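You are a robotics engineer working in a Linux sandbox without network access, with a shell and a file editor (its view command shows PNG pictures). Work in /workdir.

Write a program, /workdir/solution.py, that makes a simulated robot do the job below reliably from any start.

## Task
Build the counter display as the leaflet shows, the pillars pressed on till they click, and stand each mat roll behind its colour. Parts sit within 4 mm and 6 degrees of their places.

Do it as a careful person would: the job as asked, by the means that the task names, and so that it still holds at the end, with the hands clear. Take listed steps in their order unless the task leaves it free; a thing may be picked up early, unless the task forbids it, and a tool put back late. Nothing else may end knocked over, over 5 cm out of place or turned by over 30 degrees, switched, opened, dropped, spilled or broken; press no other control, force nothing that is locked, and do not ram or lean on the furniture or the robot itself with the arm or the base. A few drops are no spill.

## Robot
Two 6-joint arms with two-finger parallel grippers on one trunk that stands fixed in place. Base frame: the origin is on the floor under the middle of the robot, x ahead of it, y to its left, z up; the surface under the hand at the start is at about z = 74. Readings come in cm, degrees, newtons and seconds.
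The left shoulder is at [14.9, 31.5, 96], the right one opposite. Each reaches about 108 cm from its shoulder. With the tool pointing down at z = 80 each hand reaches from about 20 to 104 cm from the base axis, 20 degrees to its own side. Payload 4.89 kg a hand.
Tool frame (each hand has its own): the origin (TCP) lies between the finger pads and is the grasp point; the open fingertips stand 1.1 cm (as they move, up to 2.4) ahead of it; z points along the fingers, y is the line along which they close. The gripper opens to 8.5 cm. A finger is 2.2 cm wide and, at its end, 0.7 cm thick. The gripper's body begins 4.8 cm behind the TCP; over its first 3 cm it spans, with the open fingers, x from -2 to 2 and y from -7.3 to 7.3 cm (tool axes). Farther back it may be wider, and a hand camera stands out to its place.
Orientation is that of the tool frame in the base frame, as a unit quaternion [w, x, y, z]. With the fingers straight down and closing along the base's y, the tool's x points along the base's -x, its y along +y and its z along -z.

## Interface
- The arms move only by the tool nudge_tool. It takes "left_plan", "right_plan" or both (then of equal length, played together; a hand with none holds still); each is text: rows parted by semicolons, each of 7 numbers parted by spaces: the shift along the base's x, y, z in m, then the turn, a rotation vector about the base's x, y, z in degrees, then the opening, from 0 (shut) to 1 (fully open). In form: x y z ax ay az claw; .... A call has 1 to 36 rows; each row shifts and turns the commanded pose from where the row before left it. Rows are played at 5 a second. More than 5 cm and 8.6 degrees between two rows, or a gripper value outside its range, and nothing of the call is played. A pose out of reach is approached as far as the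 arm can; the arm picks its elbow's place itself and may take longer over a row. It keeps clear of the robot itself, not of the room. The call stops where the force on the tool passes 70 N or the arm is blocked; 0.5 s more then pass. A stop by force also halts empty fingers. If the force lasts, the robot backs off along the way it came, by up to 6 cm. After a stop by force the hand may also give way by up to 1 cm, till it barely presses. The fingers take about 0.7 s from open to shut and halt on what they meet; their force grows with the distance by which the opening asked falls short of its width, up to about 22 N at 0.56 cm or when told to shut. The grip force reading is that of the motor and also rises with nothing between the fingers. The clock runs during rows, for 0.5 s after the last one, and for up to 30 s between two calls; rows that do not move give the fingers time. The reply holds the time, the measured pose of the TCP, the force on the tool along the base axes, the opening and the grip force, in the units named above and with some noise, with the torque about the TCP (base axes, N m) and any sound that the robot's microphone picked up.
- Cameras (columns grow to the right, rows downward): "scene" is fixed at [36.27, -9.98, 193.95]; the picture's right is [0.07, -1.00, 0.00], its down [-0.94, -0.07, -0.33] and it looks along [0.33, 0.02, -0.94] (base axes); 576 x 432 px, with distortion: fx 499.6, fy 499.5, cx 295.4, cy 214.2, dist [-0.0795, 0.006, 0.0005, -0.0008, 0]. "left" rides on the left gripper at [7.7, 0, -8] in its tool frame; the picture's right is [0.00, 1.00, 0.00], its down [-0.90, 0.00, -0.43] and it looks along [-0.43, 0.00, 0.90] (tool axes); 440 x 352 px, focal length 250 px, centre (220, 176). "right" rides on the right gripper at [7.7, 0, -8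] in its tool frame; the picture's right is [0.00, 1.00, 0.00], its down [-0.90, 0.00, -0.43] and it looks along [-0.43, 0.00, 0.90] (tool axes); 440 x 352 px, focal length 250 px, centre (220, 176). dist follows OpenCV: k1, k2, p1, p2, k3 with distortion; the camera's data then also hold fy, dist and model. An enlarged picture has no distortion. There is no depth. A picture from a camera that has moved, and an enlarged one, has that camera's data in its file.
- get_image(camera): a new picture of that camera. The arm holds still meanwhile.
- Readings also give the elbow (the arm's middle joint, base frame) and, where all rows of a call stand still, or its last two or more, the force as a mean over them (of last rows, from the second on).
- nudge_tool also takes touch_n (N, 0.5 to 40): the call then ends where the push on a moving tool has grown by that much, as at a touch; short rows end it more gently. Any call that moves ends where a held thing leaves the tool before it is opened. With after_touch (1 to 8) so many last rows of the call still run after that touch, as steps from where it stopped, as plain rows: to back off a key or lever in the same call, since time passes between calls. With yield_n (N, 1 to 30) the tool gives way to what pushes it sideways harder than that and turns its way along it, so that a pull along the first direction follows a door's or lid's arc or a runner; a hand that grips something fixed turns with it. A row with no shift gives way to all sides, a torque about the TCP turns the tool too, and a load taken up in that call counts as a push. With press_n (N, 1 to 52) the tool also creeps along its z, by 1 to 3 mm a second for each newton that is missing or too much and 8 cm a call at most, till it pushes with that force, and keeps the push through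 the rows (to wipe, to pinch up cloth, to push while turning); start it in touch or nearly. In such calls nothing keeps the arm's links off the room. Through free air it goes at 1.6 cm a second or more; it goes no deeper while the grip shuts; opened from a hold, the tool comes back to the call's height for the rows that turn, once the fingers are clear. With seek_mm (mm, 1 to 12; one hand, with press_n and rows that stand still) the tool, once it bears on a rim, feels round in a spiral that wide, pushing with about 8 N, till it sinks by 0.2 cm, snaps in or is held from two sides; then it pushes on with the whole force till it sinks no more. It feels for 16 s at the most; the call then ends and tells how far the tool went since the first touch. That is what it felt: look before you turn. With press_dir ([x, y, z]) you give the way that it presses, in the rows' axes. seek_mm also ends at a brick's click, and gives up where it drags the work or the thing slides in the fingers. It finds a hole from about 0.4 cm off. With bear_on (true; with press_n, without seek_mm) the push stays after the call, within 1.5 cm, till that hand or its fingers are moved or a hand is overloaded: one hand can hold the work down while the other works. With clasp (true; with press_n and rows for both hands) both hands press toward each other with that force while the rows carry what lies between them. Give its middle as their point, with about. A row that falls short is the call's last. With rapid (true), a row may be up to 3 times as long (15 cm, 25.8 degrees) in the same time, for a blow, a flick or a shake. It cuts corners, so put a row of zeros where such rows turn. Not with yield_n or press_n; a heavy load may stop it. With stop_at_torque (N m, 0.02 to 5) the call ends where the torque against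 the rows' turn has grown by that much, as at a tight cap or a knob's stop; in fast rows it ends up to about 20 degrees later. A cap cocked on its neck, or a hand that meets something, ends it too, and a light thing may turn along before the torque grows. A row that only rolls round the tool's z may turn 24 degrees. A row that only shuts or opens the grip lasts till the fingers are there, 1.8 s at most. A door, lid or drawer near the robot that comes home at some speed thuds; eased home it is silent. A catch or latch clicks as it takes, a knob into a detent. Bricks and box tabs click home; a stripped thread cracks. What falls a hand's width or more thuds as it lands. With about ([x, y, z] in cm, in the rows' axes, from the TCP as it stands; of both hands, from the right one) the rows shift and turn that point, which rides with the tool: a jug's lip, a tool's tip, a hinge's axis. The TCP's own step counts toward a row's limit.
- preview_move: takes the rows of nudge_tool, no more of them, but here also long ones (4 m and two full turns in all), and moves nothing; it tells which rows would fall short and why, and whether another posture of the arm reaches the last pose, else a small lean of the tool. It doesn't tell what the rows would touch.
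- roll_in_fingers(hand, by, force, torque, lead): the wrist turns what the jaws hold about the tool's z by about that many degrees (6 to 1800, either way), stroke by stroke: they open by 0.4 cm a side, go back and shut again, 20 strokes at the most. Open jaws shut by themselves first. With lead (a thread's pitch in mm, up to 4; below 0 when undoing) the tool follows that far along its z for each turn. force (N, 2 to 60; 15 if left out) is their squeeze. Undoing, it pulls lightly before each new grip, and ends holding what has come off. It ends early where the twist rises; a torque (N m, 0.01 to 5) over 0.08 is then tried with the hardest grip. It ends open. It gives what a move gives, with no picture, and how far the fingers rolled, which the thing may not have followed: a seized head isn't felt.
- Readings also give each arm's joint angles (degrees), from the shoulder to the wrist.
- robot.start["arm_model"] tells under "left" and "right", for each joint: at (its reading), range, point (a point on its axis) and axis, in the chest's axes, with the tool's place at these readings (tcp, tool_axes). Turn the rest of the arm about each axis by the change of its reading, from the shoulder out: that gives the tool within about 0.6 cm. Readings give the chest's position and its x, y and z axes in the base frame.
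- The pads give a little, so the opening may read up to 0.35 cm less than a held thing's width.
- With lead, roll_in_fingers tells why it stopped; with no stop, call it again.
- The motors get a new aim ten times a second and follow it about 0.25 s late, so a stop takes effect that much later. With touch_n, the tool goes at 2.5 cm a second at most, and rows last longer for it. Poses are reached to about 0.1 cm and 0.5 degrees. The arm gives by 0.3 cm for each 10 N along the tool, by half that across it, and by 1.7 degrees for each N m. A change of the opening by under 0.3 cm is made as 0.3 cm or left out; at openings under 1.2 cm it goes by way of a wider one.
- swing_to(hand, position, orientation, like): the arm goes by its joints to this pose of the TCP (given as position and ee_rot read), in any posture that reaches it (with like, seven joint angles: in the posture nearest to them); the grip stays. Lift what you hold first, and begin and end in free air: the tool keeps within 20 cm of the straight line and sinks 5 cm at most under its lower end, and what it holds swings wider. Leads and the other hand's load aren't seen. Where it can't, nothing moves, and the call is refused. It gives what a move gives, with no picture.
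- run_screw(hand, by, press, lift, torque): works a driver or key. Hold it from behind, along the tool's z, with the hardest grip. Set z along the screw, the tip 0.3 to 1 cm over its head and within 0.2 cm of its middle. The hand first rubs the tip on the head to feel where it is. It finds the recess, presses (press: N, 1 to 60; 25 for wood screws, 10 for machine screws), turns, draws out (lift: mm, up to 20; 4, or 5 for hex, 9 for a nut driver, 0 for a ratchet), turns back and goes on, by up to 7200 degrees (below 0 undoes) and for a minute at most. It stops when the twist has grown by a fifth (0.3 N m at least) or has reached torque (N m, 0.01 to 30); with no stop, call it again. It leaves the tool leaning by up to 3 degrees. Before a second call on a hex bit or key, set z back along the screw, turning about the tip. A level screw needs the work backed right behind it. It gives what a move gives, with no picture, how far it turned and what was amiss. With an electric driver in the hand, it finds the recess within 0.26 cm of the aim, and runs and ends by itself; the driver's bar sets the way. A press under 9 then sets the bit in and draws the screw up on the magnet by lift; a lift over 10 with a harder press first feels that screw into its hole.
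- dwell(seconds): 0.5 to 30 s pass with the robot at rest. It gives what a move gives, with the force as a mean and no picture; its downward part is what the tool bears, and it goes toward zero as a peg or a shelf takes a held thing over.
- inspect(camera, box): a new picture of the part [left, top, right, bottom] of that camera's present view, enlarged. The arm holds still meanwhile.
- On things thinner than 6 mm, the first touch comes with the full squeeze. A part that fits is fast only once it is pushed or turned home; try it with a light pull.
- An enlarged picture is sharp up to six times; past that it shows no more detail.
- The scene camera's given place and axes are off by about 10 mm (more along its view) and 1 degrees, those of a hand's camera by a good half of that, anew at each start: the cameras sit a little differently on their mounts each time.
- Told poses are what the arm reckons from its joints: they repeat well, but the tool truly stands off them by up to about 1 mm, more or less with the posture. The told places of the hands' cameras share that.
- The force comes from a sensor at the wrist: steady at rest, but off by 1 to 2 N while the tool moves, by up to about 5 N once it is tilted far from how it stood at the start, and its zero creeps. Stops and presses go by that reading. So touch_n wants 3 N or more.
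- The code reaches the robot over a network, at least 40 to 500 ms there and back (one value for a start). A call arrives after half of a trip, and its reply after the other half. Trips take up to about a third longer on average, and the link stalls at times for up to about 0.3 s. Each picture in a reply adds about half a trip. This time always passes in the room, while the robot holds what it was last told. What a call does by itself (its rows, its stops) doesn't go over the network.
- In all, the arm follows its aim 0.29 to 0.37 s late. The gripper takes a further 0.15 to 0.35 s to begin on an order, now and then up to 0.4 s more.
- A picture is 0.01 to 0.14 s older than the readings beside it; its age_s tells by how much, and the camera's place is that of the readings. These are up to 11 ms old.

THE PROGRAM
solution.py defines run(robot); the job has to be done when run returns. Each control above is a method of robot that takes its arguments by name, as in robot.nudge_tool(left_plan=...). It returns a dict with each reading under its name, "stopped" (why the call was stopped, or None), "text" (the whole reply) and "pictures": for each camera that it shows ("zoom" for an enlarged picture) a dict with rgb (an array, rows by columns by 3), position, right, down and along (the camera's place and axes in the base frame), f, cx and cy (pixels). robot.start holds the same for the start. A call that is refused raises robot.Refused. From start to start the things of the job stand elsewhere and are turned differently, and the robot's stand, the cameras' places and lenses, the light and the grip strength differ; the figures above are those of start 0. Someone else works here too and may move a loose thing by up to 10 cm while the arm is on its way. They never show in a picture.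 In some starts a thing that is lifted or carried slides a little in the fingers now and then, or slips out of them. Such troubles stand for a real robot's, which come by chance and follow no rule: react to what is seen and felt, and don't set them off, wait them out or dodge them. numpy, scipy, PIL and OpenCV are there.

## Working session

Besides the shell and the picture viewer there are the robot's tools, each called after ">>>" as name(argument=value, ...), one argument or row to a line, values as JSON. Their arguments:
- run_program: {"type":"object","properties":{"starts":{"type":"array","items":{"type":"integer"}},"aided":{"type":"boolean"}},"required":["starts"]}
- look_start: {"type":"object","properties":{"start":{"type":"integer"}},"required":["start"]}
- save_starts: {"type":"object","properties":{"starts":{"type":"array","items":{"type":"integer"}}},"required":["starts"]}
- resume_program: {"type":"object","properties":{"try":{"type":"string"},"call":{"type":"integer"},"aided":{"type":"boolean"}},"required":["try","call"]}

Start 0 reads:
clock: 0.0
left_position: [43.13, 55.85, 111.97]
left_ee_rot: [0.0, 0.0, 1.0, 0.001]
left_wrist_force: [0.0, 0.0, 0.0]
left_torque: [0.0, 0.0, 0.0]
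left_finger_gap: 8.51
left_grasp_force: 0.1
left_joint angles: [-40.2, -16.3, 0.0, 107.2, 91.0, 90.0, -40.2]
left_elbow: [-2.71, 33.8, 136.8]
right_position: [69.35, -38.29, 105.72]
right_ee_rot: [0.0, 0.0, 1.0, -0.001]
right_wrist_force: [0.0, 0.0, 0.0]
right_torque: [0.0, 0.0, 0.0]
right_finger_gap: 8.51
right_grasp_force: 0.0
right_joint angles: [-8.8, 18.3, 0.0, 81.1, 99.4, 90.1, -8.8]
right_elbow: [19.28, -43.39, 136.31]
chest position: [-0.01, 0.01, 96.02]
chest axes: [[1.0, 0.0, 0.0], [0.0, 1.0, 0.0], [0.0, 0.0, 1.0]]
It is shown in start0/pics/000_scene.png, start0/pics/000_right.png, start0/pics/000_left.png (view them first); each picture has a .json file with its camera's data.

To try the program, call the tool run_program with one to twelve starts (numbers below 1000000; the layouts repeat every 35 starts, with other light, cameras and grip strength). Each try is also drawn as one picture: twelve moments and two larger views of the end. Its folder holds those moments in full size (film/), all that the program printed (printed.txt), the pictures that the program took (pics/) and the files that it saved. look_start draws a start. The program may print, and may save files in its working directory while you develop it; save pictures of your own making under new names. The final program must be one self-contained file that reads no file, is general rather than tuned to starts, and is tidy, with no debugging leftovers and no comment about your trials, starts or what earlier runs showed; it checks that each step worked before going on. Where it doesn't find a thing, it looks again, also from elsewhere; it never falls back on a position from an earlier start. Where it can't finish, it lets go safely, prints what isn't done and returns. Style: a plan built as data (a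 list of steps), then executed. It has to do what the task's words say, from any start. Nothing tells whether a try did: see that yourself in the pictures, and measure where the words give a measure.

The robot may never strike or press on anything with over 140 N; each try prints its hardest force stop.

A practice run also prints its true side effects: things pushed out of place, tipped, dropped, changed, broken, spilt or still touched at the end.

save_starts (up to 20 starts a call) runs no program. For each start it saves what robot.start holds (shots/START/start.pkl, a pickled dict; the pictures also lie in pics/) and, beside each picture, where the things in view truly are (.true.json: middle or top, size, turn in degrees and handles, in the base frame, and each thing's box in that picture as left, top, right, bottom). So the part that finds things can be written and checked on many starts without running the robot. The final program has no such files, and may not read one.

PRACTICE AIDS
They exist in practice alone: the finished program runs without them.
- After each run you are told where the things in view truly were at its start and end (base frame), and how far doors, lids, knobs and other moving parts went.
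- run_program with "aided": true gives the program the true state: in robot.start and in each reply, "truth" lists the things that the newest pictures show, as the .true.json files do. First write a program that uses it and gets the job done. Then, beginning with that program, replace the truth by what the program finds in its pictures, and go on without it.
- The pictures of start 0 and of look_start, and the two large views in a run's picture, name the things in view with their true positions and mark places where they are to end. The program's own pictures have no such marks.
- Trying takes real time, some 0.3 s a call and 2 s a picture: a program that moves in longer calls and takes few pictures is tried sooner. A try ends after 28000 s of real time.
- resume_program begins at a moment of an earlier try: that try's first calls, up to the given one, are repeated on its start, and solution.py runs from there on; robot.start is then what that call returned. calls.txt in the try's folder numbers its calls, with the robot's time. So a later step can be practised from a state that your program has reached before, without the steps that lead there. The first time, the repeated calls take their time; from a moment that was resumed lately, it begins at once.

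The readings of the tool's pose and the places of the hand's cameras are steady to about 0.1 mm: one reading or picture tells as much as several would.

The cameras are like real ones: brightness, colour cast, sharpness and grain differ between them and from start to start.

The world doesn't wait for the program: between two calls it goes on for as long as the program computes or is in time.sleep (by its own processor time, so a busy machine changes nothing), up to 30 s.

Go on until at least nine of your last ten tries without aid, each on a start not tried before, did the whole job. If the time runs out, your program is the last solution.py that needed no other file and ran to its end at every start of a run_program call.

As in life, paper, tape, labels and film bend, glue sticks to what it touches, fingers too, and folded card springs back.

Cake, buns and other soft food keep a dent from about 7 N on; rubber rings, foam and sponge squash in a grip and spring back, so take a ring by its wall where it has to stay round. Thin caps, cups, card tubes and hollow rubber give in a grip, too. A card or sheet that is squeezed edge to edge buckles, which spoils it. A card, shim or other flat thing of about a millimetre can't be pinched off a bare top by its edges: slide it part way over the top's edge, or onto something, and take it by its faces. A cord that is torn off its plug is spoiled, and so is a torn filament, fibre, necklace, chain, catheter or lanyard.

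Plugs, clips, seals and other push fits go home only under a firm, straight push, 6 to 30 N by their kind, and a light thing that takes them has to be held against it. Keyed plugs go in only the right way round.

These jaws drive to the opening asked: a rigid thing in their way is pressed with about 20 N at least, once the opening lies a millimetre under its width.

```bash
cd /workdir; ls -laR . | head -50; cat start0/pics/*.json
```

```text
.:
total 16
drwxr-xr-x  4 agent agent 4096 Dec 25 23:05 .
drwxr-xr-x 22 root  root  4096 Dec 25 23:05 ..
drwxr-xr-x  2 agent agent 4096 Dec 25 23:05 pics
drwxr-xr-x  3 agent agent 4096 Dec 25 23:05 start0

./pics:
total 8
drwxr-xr-x 2 agent agent 4096 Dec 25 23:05 .
drwxr-xr-x 4 agent agent 4096 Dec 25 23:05 ..

./start0:
total 12
drwxr-xr-x 3 agent agent 4096 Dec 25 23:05 .
drwxr-xr-x 4 agent agent 4096 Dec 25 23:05 ..
drwxr-xr-x 2 agent agent 4096 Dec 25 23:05 pics

./start0/pics:
total 828
drwxr-xr-x 2 agent agent   4096 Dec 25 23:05 .
drwxr-xr-x 3 agent agent   4096 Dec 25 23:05 ..
-rw-r--r-- 1 agent agent    190 Jan  1  1970 000_left.json
-rw-r--r-- 1 agent agent 253893 Jan  1  1970 000_left.png
-rw-r--r-- 1 agent agent    194 Jan  1  1970 000_right.json
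-rw-r--r-- 1 agent agent 244218 Jan  1  1970 000_right.png
-rw-r--r-- 1 agent agent    271 Jan  1  1970 000_scene.json
-rw-r--r-- 1 agent agent 327091 Jan  1  1970 000_scene.png
{"position": [35.4, 55.86, 119.87], "right": [-0.001, 1.0, 0.0007], "down": [0.9027, 0.0005, 0.4302], "along": [0.4302, 0.001, -0.9027], "f": 250.5, "cx": 220.0, "cy": 176.0, "age_s": 0.119}{"position": [61.72, -38.14, 113.85], "right": [-0.0012, 1.0, -0.0026], "down": [0.903, 0.0022, 0.4298], "along": [0.4298, -0.0019, -0.903], "f": 250.5, "cx": 220.0, "cy": 176.0, "age_s": 0.107}{"position": [36.27, -9.98, 193.95], "right": [0.0721, -0.9974, 0.0], "down": [-0.9405, -0.068, -0.3329], "along": [0.3321, 0.024, -0.943], "f": 499.6, "cx": 295.4, "cy": 214.2, "fy": 499.5, "dist": [-0.0795, 0.006, 0.0005, -0.0008, 0], "model": "radial", "age_s": 0.106}
```

View /workdir/start0/pics/000_scene.png

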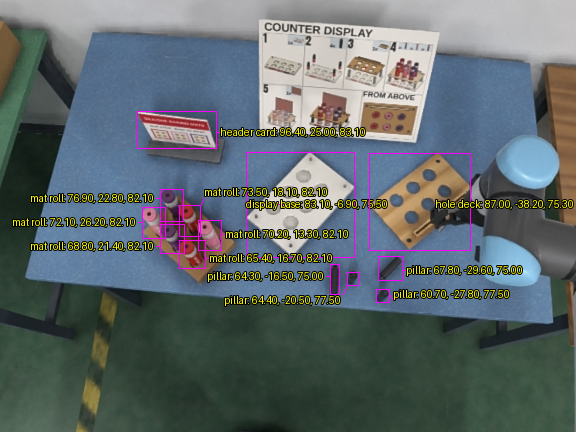

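View /workdir/start0/pics/000_right.png

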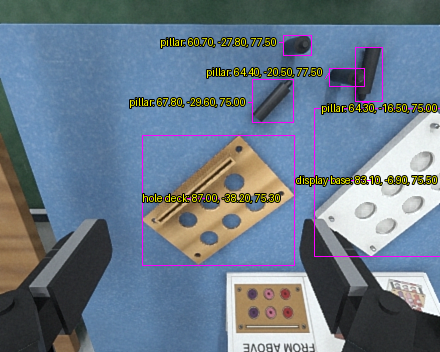

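View /workdir/start0/pics/000_left.png

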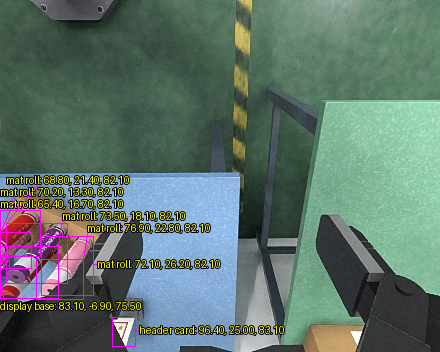

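>>> save_starts(
  starts=[0,1,2,3,4,5,6,7,8,9,10,11,12,13,14,15,16,17,18,19],
)

```text
shots/0: start.pkl, pics/000_scene.true.json, pics/000_right.true.json, pics/000_left.true.json
shots/1: start.pkl, pics/000_scene.true.json, pics/000_right.true.json, pics/000_left.true.json
shots/2: start.pkl, pics/000_scene.true.json, pics/000_right.true.json, pics/000_left.true.json
shots/3: start.pkl, pics/000_scene.true.json, pics/000_right.true.json, pics/000_left.true.json
shots/4: start.pkl, pics/000_scene.true.json, pics/000_right.true.json, pics/000_left.true.json
shots/5: start.pkl, pics/000_scene.true.json, pics/000_right.true.json, pics/000_left.true.json
shots/6: start.pkl, pics/000_scene.true.json, pics/000_right.true.json, pics/000_left.true.json
shots/7: start.pkl, pics/000_scene.true.json, pics/000_right.true.json, pics/000_left.true.json
shots/8: start.pkl, pics/000_scene.true.json, pics/000_right.true.json, pics/000_left.true.json
shots/9: start.pkl, pics/000_scene.true.json, pics/000_right.true.json, pics/000_left.true.json
shots/10: start.pkl, pics/000_scene.true.json, pics/000_right.true.json, pics/000_left.true.json
shots/11: start.pkl, pics/000_scene.true.json, pics/000_right.true.json, pics/000_left.true.json
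shots/12: start.pkl, pics/000_scene.true.json, pics/000_right.true.json, pics/000_left.true.json
shots/13: start.pkl, pics/000_scene.true.json, pics/000_right.true.json, pics/000_left.true.json
shots/14: start.pkl, pics/000_scene.true.json, pics/000_right.true.json, pics/000_left.true.json
shots/15: start.pkl, pics/000_scene.true.json, pics/000_right.true.json, pics/000_left.true.json
shots/16: start.pkl, pics/000_scene.true.json, pics/000_right.true.json, pics/000_left.true.json
shots/17: start.pkl, pics/000_scene.true.json, pics/000_right.true.json, pics/000_left.true.json
shots/18: start.pkl, pics/000_scene.true.json, pics/000_right.true.json, pics/000_left.true.json
shots/19: start.pkl, pics/000_scene.true.json, pics/000_right.true.json, pics/000_left.true.json
```

```bash
cd /workdir; nproc; free -g; python3 -c "import sys,numpy,scipy,cv2,PIL;print(sys.version,numpy.__version__,scipy.__version__,cv2.__version__,PIL.__version__)"; pip list 2>/dev/null
```

```text
2
               total        used        free      shared  buff/cache   available
Mem:               3           0           3           0           0           3
Swap:              0           0           0
3.13.15 (main, Aug  5 2026, 12:25:43) [GCC 15.3.0] 2.3.5 1.16.1 4.12.0 12.3.0
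```

```bash
cd /workdir; ls -R shots/0; cat shots/0/pics/000_scene.true.json; echo; python3 -c "
import pickle
d=pickle.load(open('shots/0/start.pkl','rb'))
for k,v in d.items():
    if k!='pictures': print(k,v)
for k,v in d['pictures'].items():
    print(k,{a:(b if a!='rgb' else b.shape) for a,b in v.items()})
"
```

```text
shots/0:
pics
start.pkl

shots/0/pics:
000_left.json
000_left.png
000_left.true.json
000_right.json
000_right.png
000_right.true.json
000_scene.json
000_scene.png
000_scene.true.json
{"time_s": 0.0, "things": [{"name": "display base", "centre": [83.1, -6.9, 75.5], "size": [24.0, 15.0, 3.0], "yaw": 144.0, "tilt": 0, "foot_top_z": [74.0, 77.0], "box": [246, 152, 354, 257]}, {"name": "mat roll", "centre": [73.5, 18.1, 82.1], "size": [3.2, 3.2, 15.0], "yaw": 25.0, "tilt": 0, "foot_top_z": [74.6, 89.6], "box": [179, 205, 200, 236]}, {"name": "mat roll", "centre": [65.4, 16.7, 82.1], "size": [3.2, 3.2, 15.0], "yaw": 75.0, "tilt": 0, "foot_top_z": [74.6, 89.6], "box": [179, 240, 205, 268]}, {"name": "header card", "centre": [96.4, 25.0, 83.1], "size": [17.0, 0.4, 15.0], "yaw": -93.0, "tilt": 0, "foot_top_z": [75.6, 90.6], "box": [137, 111, 216, 148]}, {"name": "mat roll", "centre": [72.1, 26.2, 82.1], "size": [3.2, 3.2, 15.0], "yaw": -125.0, "tilt": 0, "foot_top_z": [74.6, 89.6], "box": [142, 207, 165, 238]}, {"name": "mat roll", "centre": [70.2, 13.3, 82.1], "size": [3.2, 3.2, 15.0], "yaw": 125.0, "tilt": 0, "foot_top_z": [74.6, 89.6], "box": [198, 220, 221, 250]}, {"name": "hole deck", "centre": [87.0, -38.2, 75.3], "size": [24.0, 15.0, 2.6], "yaw": 133.0, "tilt": 0, "foot_top_z": [74.0, 76.6], "box": [369, 153, 470, 250]}, {"name": "mat roll", "centre": [76.9, 22.8, 82.1], "size": [3.2, 3.2, 15.0], "yaw": -75.0, "tilt": 0, "foot_top_z": [74.6, 89.6], "box":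 [160, 189, 183, 221]}, {"name": "mat roll", "centre": [68.8, 21.4, 82.1], "size": [3.2, 3.2, 15.0], "yaw": -25.0, "tilt": 0, "foot_top_z": [74.6, 89.6], "box": [160, 224, 184, 253]}, {"name": "pillar", "centre": [64.3, -16.5, 75.0], "size": [2.0, 2.0, 7.1], "yaw": 0.0, "tilt": 90, "foot_top_z": [74.0, 76.0], "box": [330, 264, 339, 294]}, {"name": "pillar", "centre": [64.4, -20.5, 77.5], "size": [2.0, 2.0, 7.1], "yaw": -96.0, "tilt": 0, "foot_top_z": [74.0, 81.1], "box": [347, 272, 358, 285]}, {"name": "pillar", "centre": [67.8, -29.6, 75.0], "size": [2.0, 2.0, 7.1], "yaw": 140.0, "tilt": 90, "foot_top_z": [74.0, 76.0], "box": [378, 256, 402, 280]}, {"name": "pillar", "centre": [60.7, -27.8, 77.5], "size": [2.0, 2.0, 7.1], "yaw": -93.0, "tilt": 0, "foot_top_z": [74.0, 81.1], "box": [376, 289, 389, 302]}]}
stopped None
text clock: 0.0
left_position: [43.13, 55.85, 111.97]
left_ee_rot: [0.0, 0.0, 1.0, 0.001]
left_wrist_force: [0.0, 0.0, 0.0]
left_torque: [0.0, 0.0, 0.0]
left_finger_gap: 8.51
left_grasp_force: 0.1
left_joint angles: [-40.2, -16.3, 0.0, 107.2, 91.0, 90.0, -40.2]
left_elbow: [-2.71, 33.8, 136.8]
right_position: [69.35, -38.29, 105.72]
right_ee_rot: [0.0, 0.0, 1.0, -0.001]
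right_wrist_force: [0.0, 0.0, 0.0]
right_torque: [0.0, 0.0, 0.0]
right_finger_gap: 8.51
right_grasp_force: 0.0
right_joint angles: [-8.8, 18.3, 0.0, 81.1, 99.4, 90.1, -8.8]
right_elbow: [19.28, -43.39, 136.31]
chest position: [-0.01, 0.01, 96.02]
chest axes: [[1.0, 0.0, 0.0], [0.0, 1.0, 0.0], [0.0, 0.0, 1.0]]
clock 0.0
left_position [43.13, 55.85, 111.97]
left_ee_rot [0.0, 0.0, 1.0, 0.001]
left_wrist_force [0.0, 0.0, 0.0]
left_torque [0.0, 0.0, 0.0]
left_finger_gap 8.51
left_grasp_force 0.1
left_joint angles [-40.2, -16.3, 0.0, 107.2, 91.0, 90.0, -40.2]
left_elbow [-2.71, 33.8, 136.8]
right_position [69.35, -38.29, 105.72]
right_ee_rot [0.0, 0.0, 1.0, -0.001]
right_wrist_force [0.0, 0.0, 0.0]
right_torque [0.0, 0.0, 0.0]
right_finger_gap 8.51
right_grasp_force 0.0
right_joint angles [-8.8, 18.3, 0.0, 81.1, 99.4, 90.1, -8.8]
right_elbow [19.28, -43.39, 136.31]
chest position [-0.01, 0.01, 96.02]
chest axes [[1.0, 0.0, 0.0], [0.0, 1.0, 0.0], [0.0, 0.0, 1.0]]
arm_model {'left': {'at': [-40.21, -16.29, 0.0, 107.23, 91.01, 90.03, -40.2], 'range': [[-170.0, 170.0], [-95.0, 112.0], [0.0, 0.0], [2.0, 164.0], [-66.0, 273.0], [-170.0, 170.0], [-175.0, 175.0]], 'point': [[6.0, 42.0, 0.0], [14.91, 31.46, 0.0], [14.91, 31.46, 0.0], [-2.65, 33.77, 40.79], [27.28, 59.07, 40.15], [35.48, 49.37, 40.15], [43.12, 55.84, 30.17]], 'axis': [[0.0, 0.0, -1.0], [-0.6456, 0.7637, 0.0], [0.0, 0.0, 0.0], [-0.6456, 0.7637, 0.0], [0.6456, -0.7637, 0.0], [0.7637, 0.6456, 0.0013], [-0.0006, -0.0013, 1.0]], 'slides': [False, False, False, False, False, False, False], 'tcp': [43.13, 55.86, 15.96], 'tool_axes': [[-1.0, -0.0002, -0.0006], [-0.0002, 1.0, 0.0013], [0.0006, 0.0013, -1.0]]}, 'right': {'at': [-8.81, 18.31, 0.0, 81.11, 99.44, 90.11, -8.83], 'range': [[-170.0, 170.0], [-95.0, 112.0], [0.0, 0.0],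 [2.0, 164.0], [-66.0, 273.0], [-170.0, 170.0], [-175.0, 175.0]], 'point': [[6.0, -42.0, 0.0], [8.11, -28.36, 0.0], [8.11, -28.36, 0.0], [19.31, -43.35, 40.35], [57.52, -49.28, 33.93], [59.46, -36.73, 33.93], [69.35, -38.28, 23.93]], 'axis': [[0.0, 0.0, 1.0], [0.1532, 0.9882, 0.0], [0.0, 0.0, 0.0], [0.1532, 0.9882, 0.0], [-0.1532, -0.9882, 0.0], [-0.9882, 0.1532, -0.0003], [0.0, -0.0019, -1.0]], 'slides': [False, False, False, False, False, False, False], 'tcp': [69.35, -38.3, 9.73], 'tool_axes': [[-1.0, -0.0004, 0.0], [-0.0004, 1.0, -0.0019], [0.0, -0.0019, -1.0]]}}
scene {'position': array([ 36.27,  -9.98, 193.95]), 'right': array([ 0.0721, -0.9974,  0.    ]), 'down': array([-0.9405, -0.068 , -0.3329]), 'along': array([ 0.3321,  0.024 , -0.943 ]), 'f': 499.6, 'cx': 295.4, 'cy': 214.2, 'fy': 499.5, 'dist': array([-0.0795,  0.006 ,  0.0005, -0.0008,  0.    ]), 'model': 'radial', 'age_s': 0.106, 'rgb': (432, 576, 3)}
right {'position': array([ 61.72, -38.14, 113.85]), 'right': array([-0.0012,  1.    , -0.0026]), 'down': array([0.903 , 0.0022, 0.4298]), 'along': array([ 0.4298, -0.0019, -0.903 ]), 'f': 250.5, 'cx': 220.0, 'cy': 176.0, 'age_s': 0.107, 'rgb': (352, 440, 3)}
left {'position': array([ 35.4 ,  55.86, 119.87]), 'right': array([-1.e-03,  1.e+00,  7.e-04]), 'down': array([9.027e-01, 5.000e-04, 4.302e-01]), 'along': array([ 0.4302,  0.001 , -0.9027]), 'f': 250.5, 'cx': 220.0, 'cy': 176.0, 'age_s': 0.119, 'rgb': (352, 440, 3)}
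```

```bash
cd /workdir; mkdir -p v; cat > mont.py <<'E'
import pickle,cv2,numpy as np,sys
def load(s): return pickle.load(open(f'shots/{s}/start.pkl','rb'))
if __name__=='__main__':
    ids=[int(a) for a in sys.argv[2:]]
    ims=[]
    for s in ids:
        im=load(s)['pictures']['scene']['rgb'][:,:,::-1].copy()
        cv2.putText(im,str(s),(5,420),0,1,(255,255,255),2)
        ims.append(im)
    rows=[np.hstack(ims[i:i+3]) for i in range(0,len(ims),3)]
    cv2.imwrite(sys.argv[1],np.vstack(rows))
E
python3 mont.py v/m0.png 0 1 2 3 4 5 6 7 8; python3 mont.py v/m1.png 9 10 11 12 13 14 15 16 17
```

```text
(no output)
```

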